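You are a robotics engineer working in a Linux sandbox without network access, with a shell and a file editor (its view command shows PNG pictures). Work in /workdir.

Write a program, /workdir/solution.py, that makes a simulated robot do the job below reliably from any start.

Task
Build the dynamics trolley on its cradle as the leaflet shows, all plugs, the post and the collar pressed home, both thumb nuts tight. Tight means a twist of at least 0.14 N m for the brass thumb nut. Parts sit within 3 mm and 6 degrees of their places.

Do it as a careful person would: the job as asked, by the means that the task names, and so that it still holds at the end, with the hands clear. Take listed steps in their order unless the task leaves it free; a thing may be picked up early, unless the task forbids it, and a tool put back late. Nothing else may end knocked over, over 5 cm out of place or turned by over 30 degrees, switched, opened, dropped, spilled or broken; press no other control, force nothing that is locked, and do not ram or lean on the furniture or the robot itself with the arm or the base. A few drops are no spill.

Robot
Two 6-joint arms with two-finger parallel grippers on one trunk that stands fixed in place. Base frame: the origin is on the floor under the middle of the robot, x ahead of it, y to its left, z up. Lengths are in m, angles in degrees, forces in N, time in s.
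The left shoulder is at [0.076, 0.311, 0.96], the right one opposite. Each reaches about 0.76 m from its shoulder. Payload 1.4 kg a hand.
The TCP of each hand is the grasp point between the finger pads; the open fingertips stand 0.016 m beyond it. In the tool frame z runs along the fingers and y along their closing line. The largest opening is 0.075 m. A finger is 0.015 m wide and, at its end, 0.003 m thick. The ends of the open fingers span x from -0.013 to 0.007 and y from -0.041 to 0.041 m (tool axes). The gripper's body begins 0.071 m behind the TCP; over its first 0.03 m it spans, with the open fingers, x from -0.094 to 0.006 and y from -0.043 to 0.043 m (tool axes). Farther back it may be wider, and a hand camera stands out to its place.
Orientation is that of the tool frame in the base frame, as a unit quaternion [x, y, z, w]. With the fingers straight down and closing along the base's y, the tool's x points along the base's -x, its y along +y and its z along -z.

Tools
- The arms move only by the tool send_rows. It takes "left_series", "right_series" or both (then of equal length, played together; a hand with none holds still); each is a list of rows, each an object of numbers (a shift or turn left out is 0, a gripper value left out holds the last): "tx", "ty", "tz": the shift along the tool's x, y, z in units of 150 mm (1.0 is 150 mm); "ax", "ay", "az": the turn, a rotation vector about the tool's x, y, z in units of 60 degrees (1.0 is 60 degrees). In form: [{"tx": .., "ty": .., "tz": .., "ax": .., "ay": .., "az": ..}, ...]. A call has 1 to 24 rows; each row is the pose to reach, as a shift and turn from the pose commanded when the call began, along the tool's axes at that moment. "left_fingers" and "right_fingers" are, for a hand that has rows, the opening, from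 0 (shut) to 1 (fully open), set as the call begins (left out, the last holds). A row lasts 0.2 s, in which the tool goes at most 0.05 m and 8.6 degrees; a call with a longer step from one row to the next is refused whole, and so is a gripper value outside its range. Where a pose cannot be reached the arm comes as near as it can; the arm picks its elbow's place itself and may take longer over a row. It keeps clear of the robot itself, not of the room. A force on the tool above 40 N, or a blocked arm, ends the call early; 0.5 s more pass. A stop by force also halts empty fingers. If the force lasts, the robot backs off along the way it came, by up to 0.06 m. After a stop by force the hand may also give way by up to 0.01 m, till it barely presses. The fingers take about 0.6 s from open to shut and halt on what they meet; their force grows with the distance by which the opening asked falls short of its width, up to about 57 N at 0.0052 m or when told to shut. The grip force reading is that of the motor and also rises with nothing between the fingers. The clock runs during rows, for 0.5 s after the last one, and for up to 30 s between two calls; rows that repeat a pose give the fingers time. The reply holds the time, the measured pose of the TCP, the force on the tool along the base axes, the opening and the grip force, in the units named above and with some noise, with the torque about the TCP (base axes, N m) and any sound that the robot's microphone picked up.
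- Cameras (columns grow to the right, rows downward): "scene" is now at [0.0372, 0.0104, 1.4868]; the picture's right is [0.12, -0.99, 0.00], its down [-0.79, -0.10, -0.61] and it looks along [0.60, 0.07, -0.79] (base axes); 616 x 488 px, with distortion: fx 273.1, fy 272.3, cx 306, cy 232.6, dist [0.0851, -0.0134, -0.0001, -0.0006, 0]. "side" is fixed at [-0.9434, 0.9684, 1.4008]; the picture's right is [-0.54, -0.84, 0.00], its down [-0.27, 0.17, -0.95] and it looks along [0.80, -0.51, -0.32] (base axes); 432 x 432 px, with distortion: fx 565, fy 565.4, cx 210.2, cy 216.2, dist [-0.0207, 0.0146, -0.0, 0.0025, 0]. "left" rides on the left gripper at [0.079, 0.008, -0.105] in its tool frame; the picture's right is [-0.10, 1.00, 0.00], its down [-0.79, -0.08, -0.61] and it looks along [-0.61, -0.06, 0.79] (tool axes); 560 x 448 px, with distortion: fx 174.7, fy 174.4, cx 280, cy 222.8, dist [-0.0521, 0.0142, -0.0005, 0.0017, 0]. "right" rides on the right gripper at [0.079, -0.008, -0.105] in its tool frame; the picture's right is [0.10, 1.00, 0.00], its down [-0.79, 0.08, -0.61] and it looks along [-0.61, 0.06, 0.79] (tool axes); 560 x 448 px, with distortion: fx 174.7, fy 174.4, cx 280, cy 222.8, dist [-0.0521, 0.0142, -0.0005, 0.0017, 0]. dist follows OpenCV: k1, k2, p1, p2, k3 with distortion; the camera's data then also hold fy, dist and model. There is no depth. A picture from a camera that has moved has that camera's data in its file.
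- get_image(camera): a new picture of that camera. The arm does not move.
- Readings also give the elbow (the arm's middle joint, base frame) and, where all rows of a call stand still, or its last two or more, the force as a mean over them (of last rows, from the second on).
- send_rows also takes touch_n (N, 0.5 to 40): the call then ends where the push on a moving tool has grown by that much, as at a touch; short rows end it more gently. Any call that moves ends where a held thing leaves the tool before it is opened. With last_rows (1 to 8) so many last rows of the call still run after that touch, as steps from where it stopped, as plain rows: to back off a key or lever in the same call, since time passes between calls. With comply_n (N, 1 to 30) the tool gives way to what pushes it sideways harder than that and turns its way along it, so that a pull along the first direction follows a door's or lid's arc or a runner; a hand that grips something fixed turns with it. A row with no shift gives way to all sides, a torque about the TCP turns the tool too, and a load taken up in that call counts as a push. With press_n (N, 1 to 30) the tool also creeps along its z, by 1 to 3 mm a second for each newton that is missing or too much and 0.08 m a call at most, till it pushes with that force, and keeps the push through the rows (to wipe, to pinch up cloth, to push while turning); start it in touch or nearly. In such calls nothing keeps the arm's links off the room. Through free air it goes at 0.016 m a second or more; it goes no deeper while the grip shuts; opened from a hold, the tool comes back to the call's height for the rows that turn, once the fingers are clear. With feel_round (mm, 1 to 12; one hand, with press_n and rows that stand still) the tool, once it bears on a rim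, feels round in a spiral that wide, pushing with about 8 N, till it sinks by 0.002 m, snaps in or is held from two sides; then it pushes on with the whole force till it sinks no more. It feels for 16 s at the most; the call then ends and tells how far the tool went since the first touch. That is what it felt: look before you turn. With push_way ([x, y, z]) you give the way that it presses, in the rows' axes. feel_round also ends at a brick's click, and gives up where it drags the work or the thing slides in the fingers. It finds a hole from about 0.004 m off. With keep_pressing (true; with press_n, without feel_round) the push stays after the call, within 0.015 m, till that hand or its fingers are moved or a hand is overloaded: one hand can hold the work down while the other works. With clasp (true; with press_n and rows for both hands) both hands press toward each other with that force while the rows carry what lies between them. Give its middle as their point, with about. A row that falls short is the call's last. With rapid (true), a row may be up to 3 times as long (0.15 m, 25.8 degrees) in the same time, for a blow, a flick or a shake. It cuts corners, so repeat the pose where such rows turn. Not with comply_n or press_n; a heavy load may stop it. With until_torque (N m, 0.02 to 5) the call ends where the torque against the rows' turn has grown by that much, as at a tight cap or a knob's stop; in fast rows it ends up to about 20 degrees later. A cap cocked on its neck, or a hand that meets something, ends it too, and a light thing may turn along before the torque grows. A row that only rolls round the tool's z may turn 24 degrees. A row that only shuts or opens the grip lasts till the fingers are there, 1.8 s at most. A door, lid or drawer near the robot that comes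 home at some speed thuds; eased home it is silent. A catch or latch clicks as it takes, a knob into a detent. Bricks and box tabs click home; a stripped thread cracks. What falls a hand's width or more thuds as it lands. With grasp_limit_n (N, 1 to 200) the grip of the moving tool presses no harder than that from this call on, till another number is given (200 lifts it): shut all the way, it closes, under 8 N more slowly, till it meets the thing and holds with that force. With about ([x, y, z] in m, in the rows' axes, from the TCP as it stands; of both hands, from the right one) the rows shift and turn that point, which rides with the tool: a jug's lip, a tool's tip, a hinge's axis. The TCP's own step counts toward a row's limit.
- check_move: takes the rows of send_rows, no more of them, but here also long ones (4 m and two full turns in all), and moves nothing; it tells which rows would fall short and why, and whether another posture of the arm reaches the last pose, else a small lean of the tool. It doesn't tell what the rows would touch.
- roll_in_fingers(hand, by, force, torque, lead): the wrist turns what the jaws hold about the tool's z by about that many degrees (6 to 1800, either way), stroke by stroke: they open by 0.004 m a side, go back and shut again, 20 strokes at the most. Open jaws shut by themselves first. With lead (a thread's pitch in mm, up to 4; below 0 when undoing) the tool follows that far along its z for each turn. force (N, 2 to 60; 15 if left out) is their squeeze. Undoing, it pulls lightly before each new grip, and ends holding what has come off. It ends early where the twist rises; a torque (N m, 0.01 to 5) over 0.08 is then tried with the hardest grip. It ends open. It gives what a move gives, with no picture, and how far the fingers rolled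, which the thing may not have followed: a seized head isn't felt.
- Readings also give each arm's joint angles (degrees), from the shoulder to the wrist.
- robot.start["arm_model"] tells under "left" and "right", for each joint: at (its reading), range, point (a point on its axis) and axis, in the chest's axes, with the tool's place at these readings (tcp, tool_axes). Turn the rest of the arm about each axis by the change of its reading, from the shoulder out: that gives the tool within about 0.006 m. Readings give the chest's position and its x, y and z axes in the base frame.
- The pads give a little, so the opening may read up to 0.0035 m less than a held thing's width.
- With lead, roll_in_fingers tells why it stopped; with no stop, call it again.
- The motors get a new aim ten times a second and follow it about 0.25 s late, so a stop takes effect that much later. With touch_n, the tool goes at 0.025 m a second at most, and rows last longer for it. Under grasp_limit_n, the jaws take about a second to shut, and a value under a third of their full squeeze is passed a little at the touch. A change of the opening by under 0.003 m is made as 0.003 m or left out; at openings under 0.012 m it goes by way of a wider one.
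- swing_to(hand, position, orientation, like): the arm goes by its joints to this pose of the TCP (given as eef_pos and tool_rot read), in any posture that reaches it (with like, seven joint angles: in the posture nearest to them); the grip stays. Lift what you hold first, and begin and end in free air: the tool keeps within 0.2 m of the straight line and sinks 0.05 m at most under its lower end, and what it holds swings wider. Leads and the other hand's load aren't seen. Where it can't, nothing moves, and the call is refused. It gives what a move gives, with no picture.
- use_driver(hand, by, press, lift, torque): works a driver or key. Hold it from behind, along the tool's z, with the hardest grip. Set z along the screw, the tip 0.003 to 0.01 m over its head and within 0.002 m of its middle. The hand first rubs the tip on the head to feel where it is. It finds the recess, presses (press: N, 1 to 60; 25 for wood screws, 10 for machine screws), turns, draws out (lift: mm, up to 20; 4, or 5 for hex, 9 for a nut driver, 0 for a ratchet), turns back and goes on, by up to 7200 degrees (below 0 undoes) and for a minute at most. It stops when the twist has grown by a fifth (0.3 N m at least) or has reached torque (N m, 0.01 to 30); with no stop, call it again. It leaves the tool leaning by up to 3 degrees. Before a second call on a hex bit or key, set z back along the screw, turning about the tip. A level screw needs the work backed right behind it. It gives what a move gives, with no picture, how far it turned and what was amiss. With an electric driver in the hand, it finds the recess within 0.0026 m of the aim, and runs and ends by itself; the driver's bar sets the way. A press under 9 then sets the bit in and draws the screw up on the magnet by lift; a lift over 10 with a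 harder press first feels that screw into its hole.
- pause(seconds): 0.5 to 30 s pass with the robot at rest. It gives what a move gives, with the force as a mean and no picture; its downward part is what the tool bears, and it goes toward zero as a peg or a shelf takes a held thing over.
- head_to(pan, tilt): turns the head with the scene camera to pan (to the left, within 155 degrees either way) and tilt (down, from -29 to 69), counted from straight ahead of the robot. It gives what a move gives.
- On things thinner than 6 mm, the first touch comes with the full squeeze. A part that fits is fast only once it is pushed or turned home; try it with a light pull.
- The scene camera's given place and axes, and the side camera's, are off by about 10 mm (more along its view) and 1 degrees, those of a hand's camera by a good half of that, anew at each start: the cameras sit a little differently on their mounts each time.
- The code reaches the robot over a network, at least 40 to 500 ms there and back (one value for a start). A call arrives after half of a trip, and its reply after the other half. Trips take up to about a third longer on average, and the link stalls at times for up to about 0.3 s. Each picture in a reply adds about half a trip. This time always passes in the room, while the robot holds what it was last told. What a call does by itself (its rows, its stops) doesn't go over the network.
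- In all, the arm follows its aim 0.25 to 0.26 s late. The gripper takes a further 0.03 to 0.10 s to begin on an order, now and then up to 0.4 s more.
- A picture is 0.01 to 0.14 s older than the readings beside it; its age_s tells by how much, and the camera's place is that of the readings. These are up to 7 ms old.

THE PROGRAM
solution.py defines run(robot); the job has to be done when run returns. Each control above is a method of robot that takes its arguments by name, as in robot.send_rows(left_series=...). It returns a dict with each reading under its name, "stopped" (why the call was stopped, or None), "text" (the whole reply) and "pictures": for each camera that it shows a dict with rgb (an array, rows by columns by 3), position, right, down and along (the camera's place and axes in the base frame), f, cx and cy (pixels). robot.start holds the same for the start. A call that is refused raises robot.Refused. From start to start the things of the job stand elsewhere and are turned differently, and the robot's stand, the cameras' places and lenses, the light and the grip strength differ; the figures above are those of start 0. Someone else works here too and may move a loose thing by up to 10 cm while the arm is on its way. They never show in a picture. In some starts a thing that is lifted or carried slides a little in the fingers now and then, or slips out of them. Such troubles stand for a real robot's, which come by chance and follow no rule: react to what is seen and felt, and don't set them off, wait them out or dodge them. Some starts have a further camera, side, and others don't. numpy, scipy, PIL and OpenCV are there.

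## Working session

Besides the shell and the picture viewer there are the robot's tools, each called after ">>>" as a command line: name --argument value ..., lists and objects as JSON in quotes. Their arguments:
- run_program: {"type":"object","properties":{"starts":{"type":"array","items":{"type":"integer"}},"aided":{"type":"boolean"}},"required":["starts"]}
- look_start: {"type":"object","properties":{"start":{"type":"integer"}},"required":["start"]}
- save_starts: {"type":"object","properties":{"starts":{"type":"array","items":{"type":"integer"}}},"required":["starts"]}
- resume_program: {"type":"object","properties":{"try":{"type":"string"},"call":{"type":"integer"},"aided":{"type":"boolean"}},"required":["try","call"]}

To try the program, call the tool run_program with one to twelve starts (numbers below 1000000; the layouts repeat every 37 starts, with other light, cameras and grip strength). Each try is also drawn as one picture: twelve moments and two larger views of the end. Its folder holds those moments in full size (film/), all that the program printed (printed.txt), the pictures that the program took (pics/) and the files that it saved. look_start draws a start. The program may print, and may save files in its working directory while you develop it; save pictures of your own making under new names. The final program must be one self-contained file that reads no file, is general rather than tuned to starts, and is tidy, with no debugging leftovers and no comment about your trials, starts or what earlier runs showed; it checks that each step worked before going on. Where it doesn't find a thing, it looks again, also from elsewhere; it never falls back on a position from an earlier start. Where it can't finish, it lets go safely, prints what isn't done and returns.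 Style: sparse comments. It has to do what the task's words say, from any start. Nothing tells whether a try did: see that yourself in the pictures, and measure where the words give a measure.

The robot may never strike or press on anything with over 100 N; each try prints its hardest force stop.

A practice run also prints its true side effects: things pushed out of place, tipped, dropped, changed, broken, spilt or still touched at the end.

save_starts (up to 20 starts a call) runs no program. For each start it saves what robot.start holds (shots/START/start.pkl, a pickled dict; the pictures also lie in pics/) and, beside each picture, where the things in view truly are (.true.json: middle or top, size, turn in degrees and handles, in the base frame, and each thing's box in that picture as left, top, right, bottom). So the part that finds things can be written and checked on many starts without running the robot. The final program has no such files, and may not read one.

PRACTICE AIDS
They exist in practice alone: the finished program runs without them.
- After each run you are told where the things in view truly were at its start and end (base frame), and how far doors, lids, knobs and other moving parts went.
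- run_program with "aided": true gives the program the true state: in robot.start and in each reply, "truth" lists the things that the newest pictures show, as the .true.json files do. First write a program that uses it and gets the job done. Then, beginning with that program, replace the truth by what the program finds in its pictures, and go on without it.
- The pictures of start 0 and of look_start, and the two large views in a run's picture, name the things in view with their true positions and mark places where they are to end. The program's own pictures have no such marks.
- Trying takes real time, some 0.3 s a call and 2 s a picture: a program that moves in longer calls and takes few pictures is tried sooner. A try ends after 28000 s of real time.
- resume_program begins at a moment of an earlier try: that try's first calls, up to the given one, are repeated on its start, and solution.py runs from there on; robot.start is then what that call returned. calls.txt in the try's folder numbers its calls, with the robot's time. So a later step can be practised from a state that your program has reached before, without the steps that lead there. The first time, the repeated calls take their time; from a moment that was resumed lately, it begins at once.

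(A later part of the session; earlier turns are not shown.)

```bash
cd /workdir && wc -l src/* dev/* && ls runs | tail -20
```

```text
    219 src/a_geom.py
    185 src/b_models.py
    189 src/c_view.py
     71 src/d_chain.py
    176 src/e_belief.py
    137 src/f_hand.py
    265 src/g_cell.py
    427 src/h_find.py
    207 src/i_plan.py
    633 src/j_build.py
     91 src/k_turn.py
    172 src/l_run.py
      0 dev/__pycache__
     58 dev/ba.py
     53 dev/ba2.py
     18 dev/build.py
     36 dev/drop.py
      7 dev/ed.py
     37 dev/ex.py
     21 dev/go.py
      3 dev/lg.sh
    233 dev/lib.py
     19 dev/mock.py
     49 dev/models.py
      1 dev/models_over.py
     10 dev/plot.py
     31 dev/post.py
     24 dev/rp.py
     18 dev/show.py
      9 dev/truth.py
   3399 totalwc: dev/__pycache__: Is a directory
```

```bash
cd /workdir && cat src/j_build.py
```

```text
class Handler(Planner):
    """Picks parts up, passes them on and lays them down."""

    def holder(self, part):
        return part.parent if part.parent in self.hands else None

    def grip_on(self, part):
        hand = part.parent
        return Grip(hand, inv(part.local), hand.width)

    def way_out(self, hand, tool, width):
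        """An opening, and the direction in which the open fingers get clear most freely."""
        options, back = [], -tool[:3, 2]
        inward = unit((hand.chain.points[0] - tool[:3, 3]) * (1, 1, 0))
        for play, way in itertools.product((PLAY, PLAY + 4, PLAY + 10), unit(np.array([EZ, EZ + back, back, back + 0.6 * inward]))):
            opening = min(max(width + play, 13), 75)
            tools = np.array([at(*way * d) @ tool for d in range(0, 46, 5)])
            gaps = self.gaps(tools, hand_points(hand.name, opening), 7)
            options.append((gaps.min() + 0.5 * gaps.mean() + 0.3 * min(hand.room(tools).min(), 8), opening, way))
        return max(options, key=lambda option: option[0])[1:]

    def let_go(self, hand):
        hand.held = None
        opening, way = self.way_out(hand, hand.pose, max(hand.width, hand.opening - PLAY))
        self.relax(hand, opening)
        self.slide(hand, at(*way * 40) @ hand.pose, 8)

    def back_off(self, hand, part):
        """Leaves a part to the other hand."""
        hand.held = None
        self.relax(hand, max(hand.width + PLAY, hand.opening, 13))
        self.slide(hand, hand.pose @ at(z=-35 - stand_off(part, Grip(hand, inv(part.pose) @ hand.pose, 0))), 8)

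    def shut(self, hand, part, width, squeeze):
        self.relax(hand, 0, grasp_limit_n=squeeze)
        hand.width, hand.emptied = width, False
        for _ in range(3):
            if hand.opening > width + 1:
                self.relax(hand)
        if not self.grips_something(hand) or hand.opening > width + 2:
            part.missed.append(part.middle)
            raise Trouble(f'the {hand.name} fingers missed the {part.name}')

    @staticmethod
    def grips_something(hand):
        return hand.opening > hand.width - 4.5 and not (hand.emptied and hand.opening < 3)

    def check_hold(self, part):
        if not self.grips_something(self.holder(part)):
            raise Trouble(f'the {part.name} slipped out')

    def advance(self, part, grip, way, distance):
        """Lines the open fingers up with a part, and goes along the way to that distance from the grip."""
        hand, tool, slack = grip.hand, part.pose @ grip.pose, 2.5 if distance else 1.2
        near = at(*way * ((hand.pose - tool)[:3, 3] @ way)) @ tool
        self.settle(hand, near, apply(near, (0, 0, 12)), spread((slack, slack, 2 * slack), 1.25 * slack), 3)
        self.slide(hand, at(*way * distance) @ tool, 6, free=False)

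    def close_on(self, part, grip, way):
        hand, tool = grip.hand, part.pose @ grip.pose
        part.failed.append(grip.pose)
        self.advance(part, grip, way, 0)
        for slack in (spread((0.9, 0.9, 0.8), 1.5), spread(2.2, 3.5)):
            if self.settle(hand, tool, apply(tool, (0, 0, 12)), slack, 4) * slack[0] > 2.2:
                self.relax(hand)
            if np.abs((tool - hand.pose) @ (0, 0, 12, 1)).max() < 3.4 and angle(tool, hand.pose) < 6:
                break
        else:
            raise Trouble(f'the {hand.name} fingers do not get to the {part.name}')
        self.shut(hand, part, grip.width, 200)
        part.failed.pop()
        hand.held = part

    def approach(self, part, grip):
        """Brings the open fingers close to a part that stands still and makes sure that it is there; returns their way out."""
        hand, tool = grip.hand, part.pose @ grip.pose
        opening, way = self.way_out(hand, tool, grip.width)
        near = min(stand_off(part, grip, way @ tool[:3, :3]), 38)
        self.travel(hand, at(*way * (near + 25)) @ tool, opening)
        score = self.look(hand, *self.surroundings(part), part).get(part, 0)
        if score >= part.kind.shows:
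            self.advance(part, grip, way, near)
            if self.look(hand, *self.surroundings(part), part).get(part, score) > score - 0.45:
                return way
        raise Trouble(f'the {part.name} is not where it was')

    def grasp(self, part, grip):
        self.close_on(part, grip, self.approach(part, grip))
        part.loosen(spread((0.4, 0.4, 0.1), (0.3, 0.3, 1)))
        self.look(grip.hand, *self.surroundings(part), part)
        part.rested, part.slid = part.pose, False
        part.attach(grip.hand)
        part.loosen(spread(0.25, 0.7))
        self.draw_out(part)
        self.slide(grip.hand, at(z=32) @ grip.hand.pose, 6, free=False)
        self.check_hold(part)
        part.loosen(spread((0.5, 0.1, 0.5), (0.3, 1.5, 0.3)), grip.hand.pose)

    def draw_out(self, part):
        """Lifts a plug that was pressed in vain by a little. If it holds back or the trolley comes along, it is set down again."""
        hand, start, seat = self.holder(part), self.holder(part).pose, part.carrier.pose @ part.place
        if not part.forced or norm((part.pose - seat)[:3, 3]) > 25:
            return
        self.slide(hand, at(z=part.travel + 6) @ start, 4, free=False)
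        saved = self.belief.save()
        self.chassis.loosen(spread((2, 2, 5), (3, 3, 1)))
        self.look(hand, *self.family(self.cradle))
        dragged = (part.carrier.pose @ part.place - seat)[2, 3] > 4
        self.belief.restore(saved)
        part.forced = part.stuck = dragged or (hand.pose - start)[2, 3] < 0.5 * (part.travel + 6)
        if part.stuck:
            self.slide(hand, start, 4, free=False)
            self.chassis.loosen(spread((1.5, 1.5, 1), (0.7, 0.7, 1)))
            raise Trouble(f'the {part.name} is stuck')

    def shift_board(self, way, whim):
        """Slides the emptied board over the table by the stand in its middle."""
        knob, board = self.knob, self.knob.parent
        hand, (poses, widths, costs, *_) = self.nearest_hands(knob.middle)[0], knob.kind.grips
        stand = Stand(self, hand, knob, knob.pose, poses, widths, 24, 1)
        stand.costs[hand.room(at(*way) @ stand.tools) < 8] = np.inf
        chosen = stand.choice(costs + whim * self.belief.random.random(len(costs)), 1)
        if not chosen:
            raise Trouble('no hand can shift the board')
        grip = Grip(hand, inv(knob.pose) @ stand.best(chosen[0])[1], widths[chosen[0]])
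        self.close_on(knob, grip, self.approach(knob, grip))
        start, lead = hand.pose, 0
        try:
            for _ in range(4):
                self.slide(hand, at(*way + lead) @ start, 6, free=False)
                short = (way - (hand.pose - start)[:3, 3]) * (1, 1, 0)
                if norm(short) < 8:
                    break
                lead = np.clip(lead + short, -40, 40)
            self.relax(hand)
        finally:
            moved = (hand.pose - start)[:3, 3] * (1, 1, 0)
            board.put(self.table, at(*moved) @ board.local, spread((6, 6, 0.2), (0.05, 0.05, 5)))
        self.let_go(hand)
        self.look_over(hand, board)

    def draw_near(self, card, whim):
        """Draws the card's board closer if the arms are too short to take the card by its faces."""
        poses, widths, *_ = card.kind.grips
        middle, inward = card.parent.pose[:3, 3], -card.parent.pose[:3, 1]
        pulls = [pull for pull in range(20, 140, 10) if (middle + pull * inward)[0] > max(self.table.shape.low[0, 0] + 45, 355)]

        def room(pull):
            stands = [Stand(self, hand, card, at(*pull * inward) @ card.pose, poses, widths, 32, 1) for hand in self.hands]
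            return max(stand.room[stand.costs < np.inf].max(initial=0) for stand in stands)

        if pulls and room(0) < 22:
            self.shift_board(next((pull for pull in pulls if room(pull - 8) > 28), pulls[-1]) * inward, whim)

    def put_back(self, attempt=0):
        """Returns the board to where it stood, if it has been drawn closer."""
        board = self.knob.parent

        def way():
            return (self.cradle.pose @ board.place - board.pose)[:3, 3] * (1, 1, 0)

        if board.place is None:
            return
        if norm(way()) > 15:
            self.shift_board(way(), 0.5 * attempt)
        if norm(way()) > 22:
            raise Trouble('the board is not back in its place')

    def study(self, eyes, part, *others, trust=1):
        """Looks at a held part and at other things, and follows the part if it has slid in the fingers."""
        hand = self.holder(part)
        self.check_hold(part)
        for eye in eyes:
            self.look(eye, *(body for body in others if body is not eye))
        swings = (0.4, 0.5, 0.7) if part.kind.pressed else (0.4, 1.5, 4)
        guesses = [(part.local, spread((shift, 0.1, shift), (0.2, swing, 0.2))) for shift, swing in zip((0.15, 2, 5), swings)]
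        if part.kind.shows > 0:
            guesses += [(at(z=10) @ turn(EY, a) @ at(z=-10) @ part.local, spread((4, 0.1, 4), (0.2, 10, 0.2))) for a in (-20, 20, -45, 45)]
        if self.locate(part, eyes, guesses, hand.pose, trust) < 0.15 and len(eyes) > 1 and hand.opening < 3:
            hand.emptied = True
            raise Trouble(f'the {part.name} does not show in the fingers')

    @staticmethod
    def widest(part, grip):
        """How far the fingers may open to take a part from the other hand."""
        openings = np.clip(grip.width + PLAY + np.array([9, 6, 3, 0]), 13, 75)
        tools = part.pose @ grip.pose @ np.array([[at(z=-z)] for z in range(0, 41, 8)])
        points = apply(tools, hand_points(grip.hand.name, openings))
        gaps = np.min([body.shape.distance(apply(inv(body.pose), points), 4) for body in (part, part.parent)], (0, 1, 3))
        return openings[np.argmax(gaps > gaps[-1] - 0.2)]

    def hand_over(self, part, grip):
        giver, taker = self.holder(part), grip.hand
        for spare in (10, 3):
            pose = self.meeting(part, self.grip_on(part), grip, spare)
            if pose is not None:
                break
        else:
            raise Trouble(f'the hands cannot meet at the {part.name}')
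        near, opening = stand_off(part, grip), self.widest(part, grip)
        waiting = grip.pose @ at(z=-25 - near)
        self.travel(giver, pose @ inv(part.local))
        if self.route(taker, taker.joints(pose @ waiting)) is None:
            self.travel(taker, pose @ waiting, opening)
            self.travel(giver, pose @ inv(part.local), shoo=False)
        self.travel(taker, part.pose @ waiting, opening, shoo=False)
        self.study([giver, taker], part, *self.on_table(), *self.hands)
        if self.hands_gap(self.grip_on(part), grip) < 1:
            raise Trouble(f'the {part.name} has slid in the fingers')
        self.advance(part, grip, -taker.pose[:3, 2], near)
        self.study([giver, taker], part, *self.on_table(), *self.hands)
        self.close_on(part, grip, -taker.pose[:3, 2])
        part.loosen(spread(0.3, 1))
        self.look(giver, part)
        self.look(taker, part)
        part.attach(taker)
        self.back_off(giver, part)
        part.loosen(spread(0.3, 1))
        self.study([taker, giver], part)

    def set_down(self, part):
        """Lays a held part on a free spot of the table."""
        hand, kind = self.holder(part), part.kind
        near = self.table.shape.low[0, 0] + 70
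        spots = np.array([(near + x, y, TABLE) for x in range(0, 150, 20) for y in range(-240, 241, 30)], float)
        free = self.gaps(np.eye(4), spots[:, None] + 12 * EZ, 150, [self.table]) - kind.shape.radius
        spots = spots[np.argsort(-np.minimum(free, 40) - 0.03 * hand.side * spots[:, 1])[:8]]
        rests = [rest @ same for rest in resting_poses(kind) for same in kind.same]
        hanging = turn(EY, 180) @ part.local
        rests.append(at(*-apply(hanging, kind.shape.centre) * (1, 1, 0)) @ hanging)
        points, options = np.vstack([self.load_points(hand), hand_points(hand.name, hand.opening + PLAY)]), []
        for rest in rests:
            tool = rest @ inv(part.local)
            tool = at(z=0.5 - apply(tool, points)[:, 2].min()) @ tool
            drop = apply(tool @ part.local, kind.shape.corners)[:, 2].min()
            tools = np.array([at(*spot) @ turn(EZ, yaw) @ tool for spot in spots for yaw in range(0, 360, 20)])
            room = np.minimum(hand.room(tools), hand.room(at(z=40) @ tools))
            shaky = kind.round and (abs(rest[2, 2]) < 0.5) != (part.name == 'post')
            costs = 0.3 * drop + tool[2, 2] + 3 * (rest is rests[-1]) + 2 * shaky - 0.03 * np.minimum(room, 25)
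            options += [(cost, T) for cost, T in zip(costs[room > 6], tools[room > 6])]
        for _, tool in sorted(options, key=lambda option: option[0])[:300]:
            if self.gaps(tool, points, 12, [self.table]) >= 12:
                self.travel(hand, at(z=35) @ tool)
                self.slide(hand, tool, 5, free=False)
                part.attach(self.table)
                return self.let_go(hand)
        raise Trouble(f'there is no room to lay the {part.name} down')


class Fitter(Handler):
    """Sets held parts into their seats."""

    # In N: down, aside and outward.
    PUSHES = ((11, 0, 0), (15, 0, 0), (15, 3, 0), (15, -3, 0), (19, 0, 0), (19, 4, 0), (19, -4, 0), (19, 0, 4), (19, 0, -4),
              (22, 0, 0), (22, 4, 0), (22, -4, 0), (25, 0, 0), (28, 0, 0))

    def watch(self, hand, part, tool, around):
        """Takes the free hand's camera to where it sees a part, held with that tool pose, from another side; returns that hand."""
        other, point = self.other(hand), apply(tool @ part.local, part.shape.centre)
        self.send(other, [other.aim], 13)
        tools, sights, lengths = self.viewpoints(other, point, 130, 0.03)
        own = unit(point - (tool @ hand.mount)[:3, 3])
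        merits = norm(np.cross(sights, own)) * norm(sights[:, :2]) ** 0.5 / lengths
        if part.kind.thin:
            merits *= (sights @ tool[:3, 1]) ** 2
        points = apply(tools, np.vstack([hand_points(other.name, other.opening, False), (-44, 0, -150), (-44, 0, -200)]))
        merits *= (other.side * (points[..., 1] - point[1])).min(1) > -45
        for q in (hand.q, hand.joints(tool)):
            merits *= hand.shape.distance(apply(inv(hand.pose_at(q)), points), 25).min(1) >= 25
            merits *= norm(points[:, :, None] - hand.spheres(q)[8:]).min((1, 2)) > 70
        bodies, found = self.bodies(), []
        wanted = [bodies.index(b) for b in around + [part]]
        for k in np.argsort(-merits)[:min(np.count_nonzero(merits), 300)]:
            q = other.joints(tools[k])
            if (all(norm(sights[k] - sights[j]) > 0.15 for _, j in found)
                    and all(self.arms_gap(other, q, p, 22) >= 22 for p in (hand.q, hand.joints(tool)))
                    and self.clearance(other, [q], 20)[0] >= 20):
                scene = [(b.shape, tools[k] if b is other else b.pose) for b in bodies]
                outline = Outline(other.picture, tools[k] @ other.camera.local, scene, wanted)
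< truncated lines 280-352 >
...)
                if self.lower_home(part):
                    if part.kind.thin:
                        self.centre(part, eyes)
                    return eyes
            self.lift_off(part)
        raise Trouble(f'the {part.name} does not go in')

    def feelers(self, part, way=(0, 0)):
        """Joint moves that take a held part 1 mm up, to the side and along, each of which can be made while it rests on something."""
        J, joints = self.holder(part).jacobian((part.carrier.pose @ part.place)[:3, 3]), np.eye(6)
        up = joints[1] / J[2, 1]
        options = [(joints[j] - up * J[2, j]) * sign for j in (2, 3) for sign in BOTH]
        along = max((move for move in options if J[:2] @ move @ way >= 0),
                    key=lambda move: norm(J[:2] @ move) / (abs(move[1]) * (1 if move[1] * up[1] < 0 else 4) + 0.1))
        moves = np.array([up, joints[0] / norm(J[:2, 0]), along / norm(J[:2] @ along)])
        return moves, moves[1:] @ J[:2].T

    def sink(self, part, height):
        """Brings a held part to a height with the shoulder alone, which does not go astray at a touch."""
        hand = self.holder(part)
        change = self.feelers(part)[0][0] * (height - self.height(part))
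        self.follow(hand, [hand.q + change / 2, hand.q + change], free=False)

    def lift_off(self, part):
        hand = self.holder(part)
        if self.height(part) < part.travel - 7:
            self.slide(hand, at(z=part.travel - self.height(part)) @ hand.pose, 4, free=False)
        self.sink(part, part.travel + 7 + 4 * part.kind.corner.any())
        part.loosen(spread((0.2, 0.05, 0.2), (0.1, 0.5, 0.1)), hand.pose)

    def hovering(self, part, askew):
        """The tool's pose from which the shoulder alone lowers a part to its seat, or askew to it."""
        hand, up = self.holder(part), self.feelers(part)[0][0]
        touching = at(z=part.travel) @ part.carrier.pose @ part.place @ askew @ inv(part.local)
        return hand.pose_at(hand.nearest(touching) + (6 + 2 * part.kind.corner.any()) * up)

    def line_up(self, part, eyes, trust, askew=np.eye(4)):
        self.slide(self.holder(part), self.hovering(part, askew), 5, free=False)
        self.study(eyes, part, *self.family(self.cradle), trust=trust)

    def lower(self, part, askew=np.eye(4)):
        hand, tool = self.holder(part), self.hovering(part, askew)
        if norm((tool - hand.pose)[:3, 3]) > 4:
            self.slide(hand, tool, 5, free=False)
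        self.settle(hand, tool, (tool @ part.local)[:3, 3], spread((0.55, 0.55, 1.8), 1.0), 6)
        self.sink(part, part.travel - 4.5)
        if self.height(part) > part.travel + 7:
            part.local, part.slid = inv(hand.pose) @ at(z=part.travel - self.height(part)) @ part.pose, True
            raise Trouble(f'the {part.name} touches too soon')

    def peck(self, part, eyes):
        """Lowers a part at one place after another, the likeliest first, sweeps it sideways there and yields."""
        hand = self.holder(part)
        outward = unit((part.pose[:3, 3] - hand.chain.points[0]) * (1, 1, 0))
        axes = np.array([outward, np.cross(EZ, outward)])
        places = np.stack(np.mgrid[-9:9.1:0.25, -9:9.1:0.25], -1)
        # The part may have slid along the pads unseen.
        closing = axes @ unit(hand.pose[:3, 1] * (1, 1, 0))
        part.tries += 1
        odds = fresh = bell(norm(places) / min(0.7 + 0.8 * part.tries, 3.5)) + 0.06 * bell(places @ closing / 1.3) * bell(norm(places) / 4.5)

        def swept(place):
            radial, sideways = np.moveaxis(places - place, -1, 0)
            return 0.8 * bell(radial / part.kind.play) * bell((sideways / 3) ** 3)

        seen = part.local
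        for k in range(12):
            if k % 4 == 0:
                self.line_up(part, eyes, k == 0)
                odds, seen = fresh if norm((part.local - seen)[:3, 3]) > 2 else odds, part.local
            best = places.reshape(-1, 2)[cv2.filter2D(odds, -1, swept(0), borderType=cv2.BORDER_CONSTANT).argmax()]
            part.local = at(*-best @ axes @ hand.pose[:3, :3]) @ seen
            self.lower(part)
            odds = odds * (1 - swept(best + (outward @ self.offset(part)[0], 0)))
            self.sweep(part)
            yield
            part.local = seen

    def has_dropped(self, part):
        return self.height(part) < part.travel - (5 if part.kind.pressed else 3.5)

    def sweep(self, part, span=5.5):
        """Bears lightly on a part and draws it to both sides with the first joint alone, till it drops or is held."""
        hand, (moves, ways) = self.holder(part), self.feelers(part)
        bearing = self.push_aim(hand, -0.8 * EZ, part.pose[:3, 3])

        def draw_to(lead):
            aim = bearing + (lead - start) * moves[1]
            self.send(hand, [(hand.aim + aim) / 2, aim])
            return ways[0] @ self.offset(part)[0][:2]

        start = place = ways[0] @ self.offset(part)[0][:2]
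        last = 0
        for way in BOTH:
            lead = place + 2.5 * way
            while span - way * place > 0.4 and abs(lead - place) < 14 and not self.has_dropped(part):
                lead += way * np.clip(span - way * place, 1.2, 2.5)
                place, last = draw_to(lead), way
        if last:
            draw_to(place - 6 * last)

    def square_up(self, block):
        """Takes in that a block lies flat against the pads."""
        side = block.local[:3, np.abs(block.local[1, :3]).argmax()]
        tilt = np.cross(side * np.sign(side[1]), EY)
        A = twist_map(block.local) @ self.belief.between(block, block.parent)
        self.belief.learn(A[3::2], tilt[::2], np.radians([0.15, 0.15]))

    def tip_in(self, part, eyes):
        """Lowers a block with one corner low, draws it along till the walls stop that corner and yields, time after time."""
        seat, along = part.carrier.pose @ part.place, self.feelers(part)[1][1]
        ahead = np.copysign(1, along @ seat[:2, :2])
        for k, yaw in enumerate((0, 1.2, -1.2, 0, 2.4, -2.4, 3.6, -3.6)):
            askew = at(*-2.2 * ahead) @ turn(EZ, yaw) @ part.kind.rocked(*ahead)
            self.line_up(part, eyes, k < 2, askew)
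            self.square_up(part)
            self.lower(part, askew)
            self.zigzag(part, along, 6.5 + k // 3)
            yield

    def zigzag(self, part, along, span, strokes=8):
        hand, (moves, ways) = self.holder(part), self.feelers(part, along)
        start, drag, lag = ways[1] @ self.offset(part)[0][:2], 3.0, 0.0
        for k in range(1, strokes + 1):
            if self.height(part) < part.travel - 4.5:
                break
            way = (-1) ** k
            goal = np.array([2.8 * way, start + span * k / strokes])
            gap = goal - ways @ self.offset(part)[0][:2]
            change = np.array([-5, gap[0] + way * drag, max(gap[1] + lag, 0)]) @ moves
            self.send(hand, [hand.q + hand.bias + change + np.sign(change) * hand.friction(hand.q)] * 2)
            gap = goal - ways @ self.offset(part)[0][:2]
            drag, lag = np.clip(drag + 0.6 * way * gap[0], 0, 12), np.clip(lag + 0.6 * gap[1], -2, 8)

    def gauge(self, part):
        """The height of a held part over its seat, from a picture, since a load bends the arm beyond its readings.

        It is infinite if the part is beside the seat."""
        hand, saved = self.holder(part), self.belief.save()
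        hand.loosen()
        self.look(hand, *self.family(self.cradle))
        shift = self.offset(part)[0]
        self.belief.restore(saved)
        aside = shift @ part.carrier.pose[:3, part.kind.thin:2]
        return shift[2] if norm(aside) < 4 + 2 * part.kind.corner.any() else np.inf

    def has_entered(self, part):
        if part.kind.pressed or self.height(part) > part.travel - 4.5:
            self.push(self.holder(part), -(6 if part.kind.pressed else 2.5) * EZ, part.pose[:3, 3])
        return self.height(part) < part.travel - 2 and self.gauge(part) < part.travel - 2.3

    def slide_home(self, part):
        self.slide(self.holder(part), at(z=-1) @ part.carrier.pose @ part.place @ inv(part.local), 4, free=False)

    def lower_home(self, part):
        """Takes a loose part that has entered down to its seat; returns whether it got there."""
        hand = self.holder(part)
        for again in (False, True):
            self.slide_home(part)
            if again:
                self.sweep(part)
            self.push(hand, -3 * EZ, part.pose[:3, 3])
            if self.gauge(part) < part.kind.falls + 0.5:
                self.relax(hand)
                return True
        return False

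    def centre(self, card, eyes):
        """Shifts the card along its slot till it stands in the middle."""
        hand = self.holder(card)
        for _ in range(5):
            self.study(eyes, card, *self.family(self.cradle))
            if self.lengthwise(card) < 1.2:
                break
            tool = at(z=3) @ card.carrier.pose @ card.place @ inv(card.local)
            self.slide(hand, tool, 4, free=False)
            self.settle(hand, tool, (tool @ card.local)[:3, 3], spread((0.6, 0.6, 2), 2), 3)

    def press_home(self, part):
        hand = self.holder(part)
        other = self.other(hand)
        if self.height(part) > 7:
            self.slide_home(part)
        if np.abs(other.q - other.home).max() > 0.1:
            self.travel(other, other.home, shoo=False)
        # A block would swing in the fingers under a harder push, and is left to the fingertips.
        self.press(hand, part, part.pose[:3, 3], self.PUSHES if part.kind.round else self.PUSHES[:4])
        if not part.snapped:
            part.loosen(spread((0.7, 0.2, 1.5), (0.3, 2, 0.3)), hand.pose)
            self.study([hand], part, *self.family(self.cradle))
            if not self.is_started(part):
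                self.draw_out(part)
                raise Trouble(f'the {part.name} has come out of its seat')
        return [hand]

    def press(self, hand, part, point, pushes):
        """Pushes down on a part, ever harder, till it snaps home. Rocking frees it if it is wedged."""
        outward = unit((point - hand.chain.points[0]) * (1, 1, 0))

        def is_borne(force):
            # The arm counts as blocked when its aim lies too deep; a push that leans outward needs less depth.
            aim = self.push_aim(hand, force, point)
            depth = unstep(inv(hand.chain.pose(hand.q)) @ hand.chain.pose(aim))
            return norm(depth[:3]) < 215 and np.degrees(norm(depth[3:])) < 35 and hand.chain.room(aim, 19) > 1

        part.forced = True
        with contextlib.suppress(Trouble):
            for size, aside, out in pushes:
                forces = [(out + size * slant) * outward + aside * np.cross(EZ, outward) - size * EZ for slant in (0, 0.12, 0.25, -0.15)]
                force = next(filter(is_borne, forces), None)
                if force is None or part.snapped and size > 11 or norm(hand.force) > 35:
                    break
                self.push(hand, force, point)
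        for size in (1.5, 0):
            self.push(hand, -size * EZ, point)

    def poke(self, part, choice):
        """Presses a part that stands in its seat home with the fingertips."""
        top = (part.carrier.pose @ part.place)[:3, 3] + part.kind.shape.high[:, 2].max() * EZ
        opening, options = part.kind.poke, []
        leans = np.array([turn(EZ, yaw) @ turn(EY, 180 - lean) for yaw in range(0, 360, 15) for lean in range(-60, 61, 10)])
        ends = apply(leans, TIPS)
        lowest = np.where(np.abs(ends[:, :1, 2] - ends[:, 1:, 2]) < 1, ends.mean(1), ends[np.arange(len(ends)), ends[..., 2].argmin(1)])
        leans[:, :3, 3] = top - lowest
        for hand in self.hands:
            room = np.minimum(hand.room(leans), hand.room(at(z=30) @ leans))
            tools, room = leans[room > 0], room[room > 0]
            if len(tools):
                gaps = self.gaps(tools, hand_points(hand.name, opening), 5, [part])
                costs = 2 * tools[:, 2, 2] - 0.05 * np.minimum(room, 20) - 0.2 * gaps + 0.002 * norm(top - hand.chain.points[0])
                costs += 0.1 * np.abs(hand.joints(tools)[:, 5]) + 0.5 * choice * self.belief.random.random(len(costs))
                options += [(cost, hand, T) for cost, T in zip(costs[gaps > 1.5], tools[gaps > 1.5])]
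        if not options:
            raise Trouble(f'no fingertip gets at the {part.name}')
        _, hand, tool = min(options, key=lambda option: option[0])
        self.travel(hand, at(z=self.height(part) + 30) @ tool, 25)
        self.look(hand, *self.family(self.cradle))
        top_now = apply(part.pose, part.kind.shape.high[:, 2].max() * EZ)
        if not part.kind.round:
            top_now[:2] += np.clip(top - top_now, -3, 3)[:2]
        tool, point = at(*top_now - top) @ tool, apply(inv(tool), top)
        up = np.eye(6)[1] / hand.jacobian(top_now)[2, 1]
        ready = hand.pose_at(hand.nearest(tool) + 6 * up)
        self.slide(hand, ready, 6, opening=opening)
        self.settle(hand, ready, apply(ready, point), spread((0.8, 0.8, 2), 2.5), 4)
        self.follow(hand, [hand.q - 5 * up, hand.q - 10 * up], free=False)
        self.press(hand, part, apply(hand.pose, point), self.PUSHES)
        self.slide(hand, at(z=35) @ hand.pose, 8, free=False)
        self.relax(hand, 25)
        return hand

    def review(self, part, eyes):
        """Looks how a part has come to rest at its seat; returns how well it shows."""
        self.chassis.loosen(spread((0.3, 0.3, 0.05), (0.05, 0.05, 0.2)))
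        for eye in eyes:
            self.look(eye, *self.surroundings(part))
        guesses = [(part.local, spread((0.7, 0.7, 1.5), 2)), (part.place, spread(0.5, 1)), (part.local, spread(4, 8))]
        return self.locate(part, eyes, guesses[:3 if part.kind.shows > 0 else 2])

    def confirm(self, part, eyes, by_sight):
        """Sees that a part which has been let go is home, and presses it again if it has not snapped.

        With by_sight, a push fit counts as home without a snap if it looks so."""
        stuck, part.stuck = part.stuck, False
        score = 1 if part.snapped or not eyes else self.review(part, eyes)
        for choice in range(3):
            if stuck and not self.is_started(part):
                part.put(part.carrier, at(z=part.travel / 2) @ part.place, spread(1, 1))
            if part.kind.pressed and not part.snapped and self.is_started(part):
                hand = self.poke(part, choice)
                score = 1 if part.snapped else self.review(part, [hand])
        if part.kind.pressed:
            home = part.snapped or by_sight and self.is_home(part) and score > part.kind.shows
        elif part.kind.thin:
            home = self.is_home(part) and score > 0.3
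        else:
            home = self.is_home(part) or score < 0.3
        if not home:
            raise Trouble(f'the {part.name} is not home')
        part.put(part.carrier, part.place, spread(0.4, 0.5))
        part.seated = True
```

```bash
cd /workdir && sed -n 278,356p src/j_build.py
```

```text
                scene = [(b.shape, tools[k] if b is other else b.pose) for b in bodies]
                outline = Outline(other.picture, tools[k] @ other.camera.local, scene, wanted)
                mine = outline.body == wanted[-1]
                near = ~mine & (norm(outline.points - point) < 60)
                found.append((merits[k] * np.sqrt(mine.sum() * near.sum()) * lengths[k] ** 0.5, k))
                if len(found) == 10:
                    break
        for _, k in sorted(found, reverse=True):
            path = self.route(other, other.joints(tools[k]), 0)
            if path:
                self.follow(other, path)
                return [other]
        return []

    def examine(self, part):
        """Shows a held part to the other hand's camera in free air, since it may have slid or swung between the pads."""
        hand = self.holder(part)
        spot = at(max(self.cradle.pose[0, 3] - 150, 330), 40 * hand.side, 950)
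        tools = np.array([spot @ turn(EY, 180 - pitch) for pitch in range(0, 61, 15)])
        tool = tools[hand.room(tools).argmax()]
        self.travel(hand, tool)
        eyes = [hand] + self.watch(hand, part, tool, [hand])
        for eye in eyes:
            self.look(eye, *self.on_table(), self.other(eye))
        before, fits = self.belief.save(), []
        for swing in range(-75, 76, 15) if part.kind.thin else (-10, 0, 10):
            self.belief.restore(before)
            guess = at(z=10) @ turn(EY, swing) @ at(z=-10) @ part.local, spread((3, 0.1, 3), (0.2, 7, 0.2))
            fits.append((self.locate(part, eyes, [guess], hand.pose) - 0.001 * abs(swing), self.belief.save()))
        self.belief.restore(max(fits, key=lambda fit: fit[0])[1])
        self.study(eyes, part)

    def offset(self, part):
        """The part's shift off its seat along the world's axes, and its angle to it."""
        seats = part.carrier.pose @ part.place @ part.kind.same
        seat = seats[np.argmax((seats[:, :3, :3] * part.pose[:3, :3]).sum((1, 2)))]
        turned = rotvec(seat[:3, :3].T @ part.pose[:3, :3])
        return part.pose[:3, 3] - seat[:3, 3], np.degrees(norm(turned[:2] if part.kind.round else turned))

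    def height(self, part):
        return self.offset(part)[0][2]

    def lengthwise(self, part):
        return abs(self.offset(part)[0] @ part.carrier.pose[:3, 0])

    def is_started(self, part):
        shift, degrees = self.offset(part)
        return norm(shift[:2]) < 5 and degrees < 20 and shift[2] < part.travel - 2.3

    def is_home(self, part):
        shift, degrees = self.offset(part)
        if part.kind.thin and self.lengthwise(part) > 2.3:
            return False
        return norm(shift[:2]) < 4 and degrees < 6 and shift[2] < (1.5 if part.kind.pressed else 3)

    def release(self, part):
        hand = self.holder(part)
        part.attach(part.carrier)
        self.let_go(hand)

    def insert(self, part):
        """Carries a held part to its seat and works it in; returns the hands that have it in view."""
        hand, grip = self.holder(part), self.grip_on(part)
        stand = Stand(self, hand, part, part.carrier.pose @ part.place, grip.pose[None], np.array([grip.width]), part.travel + 10, 1, True)
        cost, tool = stand.best(0)
        if cost == np.inf:
            raise Trouble(f'the {part.name} cannot be set in with this grip')
        part.place = inv(part.carrier.pose) @ tool @ part.local
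        self.travel(hand, at(z=part.travel + 17) @ tool)
        eyes = [hand] + self.watch(hand, part, tool, self.family(part.carrier))
        self.study(eyes, part, *self.family(self.cradle))
        for _ in (self.tip_in if part.kind.corner.any() else self.peck)(part, eyes):
            if self.has_entered(part):
                if part.kind.pressed:
                    return self.press_home(part)
                if self.lower_home(part):
                    if part.kind.thin:
                        self.centre(part, eyes)
                    return eyes
```

```bash
cd /workdir && cat src/l_run.py && cat dev/post.py
```

```text
class Builder(Turner):
    """Works through the leaflet and deals with what goes wrong."""

    ATTEMPTS = 9

    def __init__(self, robot):
        super().__init__(robot)
        self.todo = list(STEPS)

    def pick_up(self, part, whim):
        """Takes a part in hand; returns the grips that bring it to its seat."""
        if part.kind.thin and part.parent is self.knob.parent:
            self.draw_near(part, whim)
        _, grips = self.plan(part, None, whim)
        if grips is None:
            part.missed.append(part.middle)
            raise Trouble(f'no grip brings the {part.name} to its place')
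        self.grasp(part, grips[0])
        return grips

    def pass_card(self, card, whim):
        """Passes the card from hand to hand till it can be set in, with a good look before each step."""
        for _ in range(5):
            self.examine(card)
            _, grips = self.plan(card, self.grip_on(card), whim)
            if grips is None:
                break
            if len(grips) > 1:
                self.hand_over(card, grips[1])
            if len(grips) < 3:
                return
        raise Trouble('no grip brings the card to its place')

    def bring(self, part, attempt):
        """Takes a part from wherever it is to its seat; returns the hands that have it in view."""
        whim, grips = 0.5 * min(attempt, 3), None
        if self.holder(part) and not part.kind.thin:
            if attempt % 3 != 2 and not part.slid:
                _, grips = self.plan(part, self.grip_on(part), whim)
            if grips is None:
                self.set_down(part)
        if part.snapped or part.stuck:
            return []
        if not self.holder(part):
            if attempt or not part.found:
                eye = self.refind(part)
                if self.is_home(part) or part.kind.pressed and self.is_started(part) and attempt % 3 != 2:
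                    return [eye]
            grips = self.pick_up(part, whim)
        if part.kind.thin and (grips is None or len(grips) > 1):
            self.pass_card(part, whim)
        else:
            for grip in grips[1:]:
                self.hand_over(part, grip)
            if attempt and part.kind.plug:
                self.examine(part)
        eyes = self.insert(part)
        self.release(part)
        return eyes

    def come_to_rest(self, hand):
        with contextlib.suppress(Trouble):
            self.relax(hand)
        part = hand.held
        if part and part.parent is not hand:
            hand.held = None
        elif part and not self.grips_something(hand):
            if hand.opening > 1.5:
                # It still hangs by a pin or an edge.
                part.slid, hand.width, hand.emptied = True, hand.opening, False
            else:
                hand.held = None
                self.lose(part)
        if not hand.synced:
            self.swing(hand, hand.q + hand.bias)

    def get_clear(self, hand):
        other, part = self.other(hand), hand.held
        if not part and other.held and norm(hand.pose[:3, 3] - other.pose[:3, 3]) < 150:
            self.back_off(hand, other.held)
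        elif part and (part.snapped or part.stuck or part.kind.pressed and self.is_started(part)):
            self.release(part)
        elif self.clearance(hand, [hand.q], 10)[0] < 10:
            if part:
                self.draw_out(part)
                self.slide(hand, at(z=part.travel + 10) @ hand.pose, 6, free=False)
            else:
                self.let_go(hand)

    def withdraw(self):
        """Gets both hands into free air, whatever they were doing."""
        loaded_first = sorted(self.hands, key=lambda hand: -norm(hand.aim - hand.q))
        empty_first = sorted(self.hands, key=lambda hand: hand.held is not None)
        for action, hands in ((self.come_to_rest, loaded_first), (self.get_clear, empty_first)):
            for hand in hands:
                with contextlib.suppress(Trouble):
                    action(hand)

    def persist(self, what, action):
        """Calls an action with the number of the attempt till it works."""
        for attempt in range(self.ATTEMPTS):
            try:
                if attempt:
                    self.withdraw()
                return action(attempt)
            except FAULTS as trouble:
                print(f'{what.capitalize()}, attempt {attempt + 1}: {trouble}.')
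        raise Trouble(f'{what} failed')

    def lean(self, card):
        """Lets the card go in a little aslant, as its slot allows, if the arms are too short to hold it upright there."""
        poses, widths, costs, *_ = card.kind.grips
        for degrees, hand in itertools.product((0, 1.5, -1.5, 3, -3, 4.5, -4.5), self.hands):
            stand = Stand(self, hand, card, card.carrier.pose @ card.place @ turn(EX, degrees), poses, widths, card.travel + 18, 1)
            stand.costs[stand.room < 4] = np.inf
            if len(stand.choice(costs, 6)) == 6:
                card.place = card.place @ turn(EX, degrees)
                return

    def mount(self, name, carrier, place, travel):
        part = self.current = min((p for p in self.parts if p.name == name and not p.seated), key=lambda p: not p.found)
        part.carrier, part.place, part.travel = next(b for b in self.things if b.name == carrier), place, travel

        if part.kind.thin:
            self.lean(part)

        def fit(attempt):
            if not attempt:
                self.memorise()
            eyes = self.bring(part, attempt) if not part.seated else []
            if not part.seated:
                self.confirm(part, eyes, attempt > 2)
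            for eye in eyes[1:]:
                self.travel(eye, eye.home)

        self.persist(f'fitting the {name}', fit)
        if name == 'nut':
            self.persist('tightening the nut', lambda attempt: self.tighten(part))
        if name == 'clip':
            # A plug can snap in a little aslant, which would show on the card.
            self.persist('pressing the clip flat', lambda attempt: attempt > 1 or self.poke(part, attempt))

    def build(self):
        self.persist('looking round', lambda attempt: self.survey())
        while self.todo:
            self.mount(*self.todo[0])
            del self.todo[0]
        self.persist('putting the board back', self.put_back)
        self.persist('parking the hands', lambda attempt: self.park())

    def give_up(self):
        """Lays down what is held and takes the hands away, as far as that can be done."""
        def lay_down():
            for part in filter(self.holder, self.parts):
                self.set_down(part)

        for action in (self.withdraw, lay_down, self.put_back, self.park):
            try:
                action()
            except FAULTS as trouble:
                print(f'While clearing away: {trouble}.')


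def run(robot):
    builder = Builder(robot)
    try:
        builder.build()
    except Trouble as trouble:
        builder.give_up()
        print(f'Stopped: {trouble}. Not done:', ', '.join(name for name, *_ in builder.todo) or 'parking the hands')
    else:
        print('The trolley is built.')
class Dropper(Builder):
    """Practice only: troubles with the post."""
    def event(s,*names):
        if not hasattr(s,'events'):
            s._rng=np.random.default_rng(int(s.robot.start['left_eef_pos'][0]*1e4)+int(s.robot.start['right_eef_pos'][1]*-1e4))
            s.events=list(s._rng.choice(['drop','drop','far','lay','slide','seat'],2)); s.say('EVENTS',s.events)
        if s.current.name=='post' and s.events and s.events[0] in names: return s.events.pop(0)
    def fall(s,part,way):
        hand=part.parent
        s.slide(hand,at(*way)@hand.pose,6,free=False)
        s.say('DROP',part.name,fmt(way,0),fmt(part.middle,0))
        with contextlib.suppress(Trouble): s.relax(hand,max(hand.width+16,20))
        s.slide(hand,at(z=25)@hand.pose,8,free=False)
        s.relax(hand,0); s.relax(hand); hand.emptied=True
        raise Trouble('dropped on purpose')
    def grasp(s,part,grip):
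        if part.name=='post': s.say('GRASP',fmt(part.middle),fmt(part.pose[:3,2],2),s.true(part))
        super().grasp(part,grip)
        e=s.event('drop','far','lay'); rng=s._rng
        if e=='lay': part.slid=True; s.say('LAY'); raise Trouble('laid down on purpose')
        if e:
            way=np.r_[rng.normal(0,1,2)*(4 if e=='drop' else 15)+(0 if e=='drop' else np.array([15,10])),0]
            way[2]=-rng.uniform(0,15) if norm(way)<8 else 0
            s.fall(part,way)
    def line_up(s,part,*a):
        super().line_up(part,*a); e=s.event('slide','seat')
        if e=='seat': s.fall(part,np.r_[s._rng.normal(0,3,2),8])
        if e=='slide': part.local=part.local@at(z=s._rng.uniform(15,22)); s.say('SLIDE')
    def build(s):
        s.todo=[STEPS[7],STEPS[10]]; super().build()
Builder=Dropper; Dropper.__qualname__='Dropper'
```

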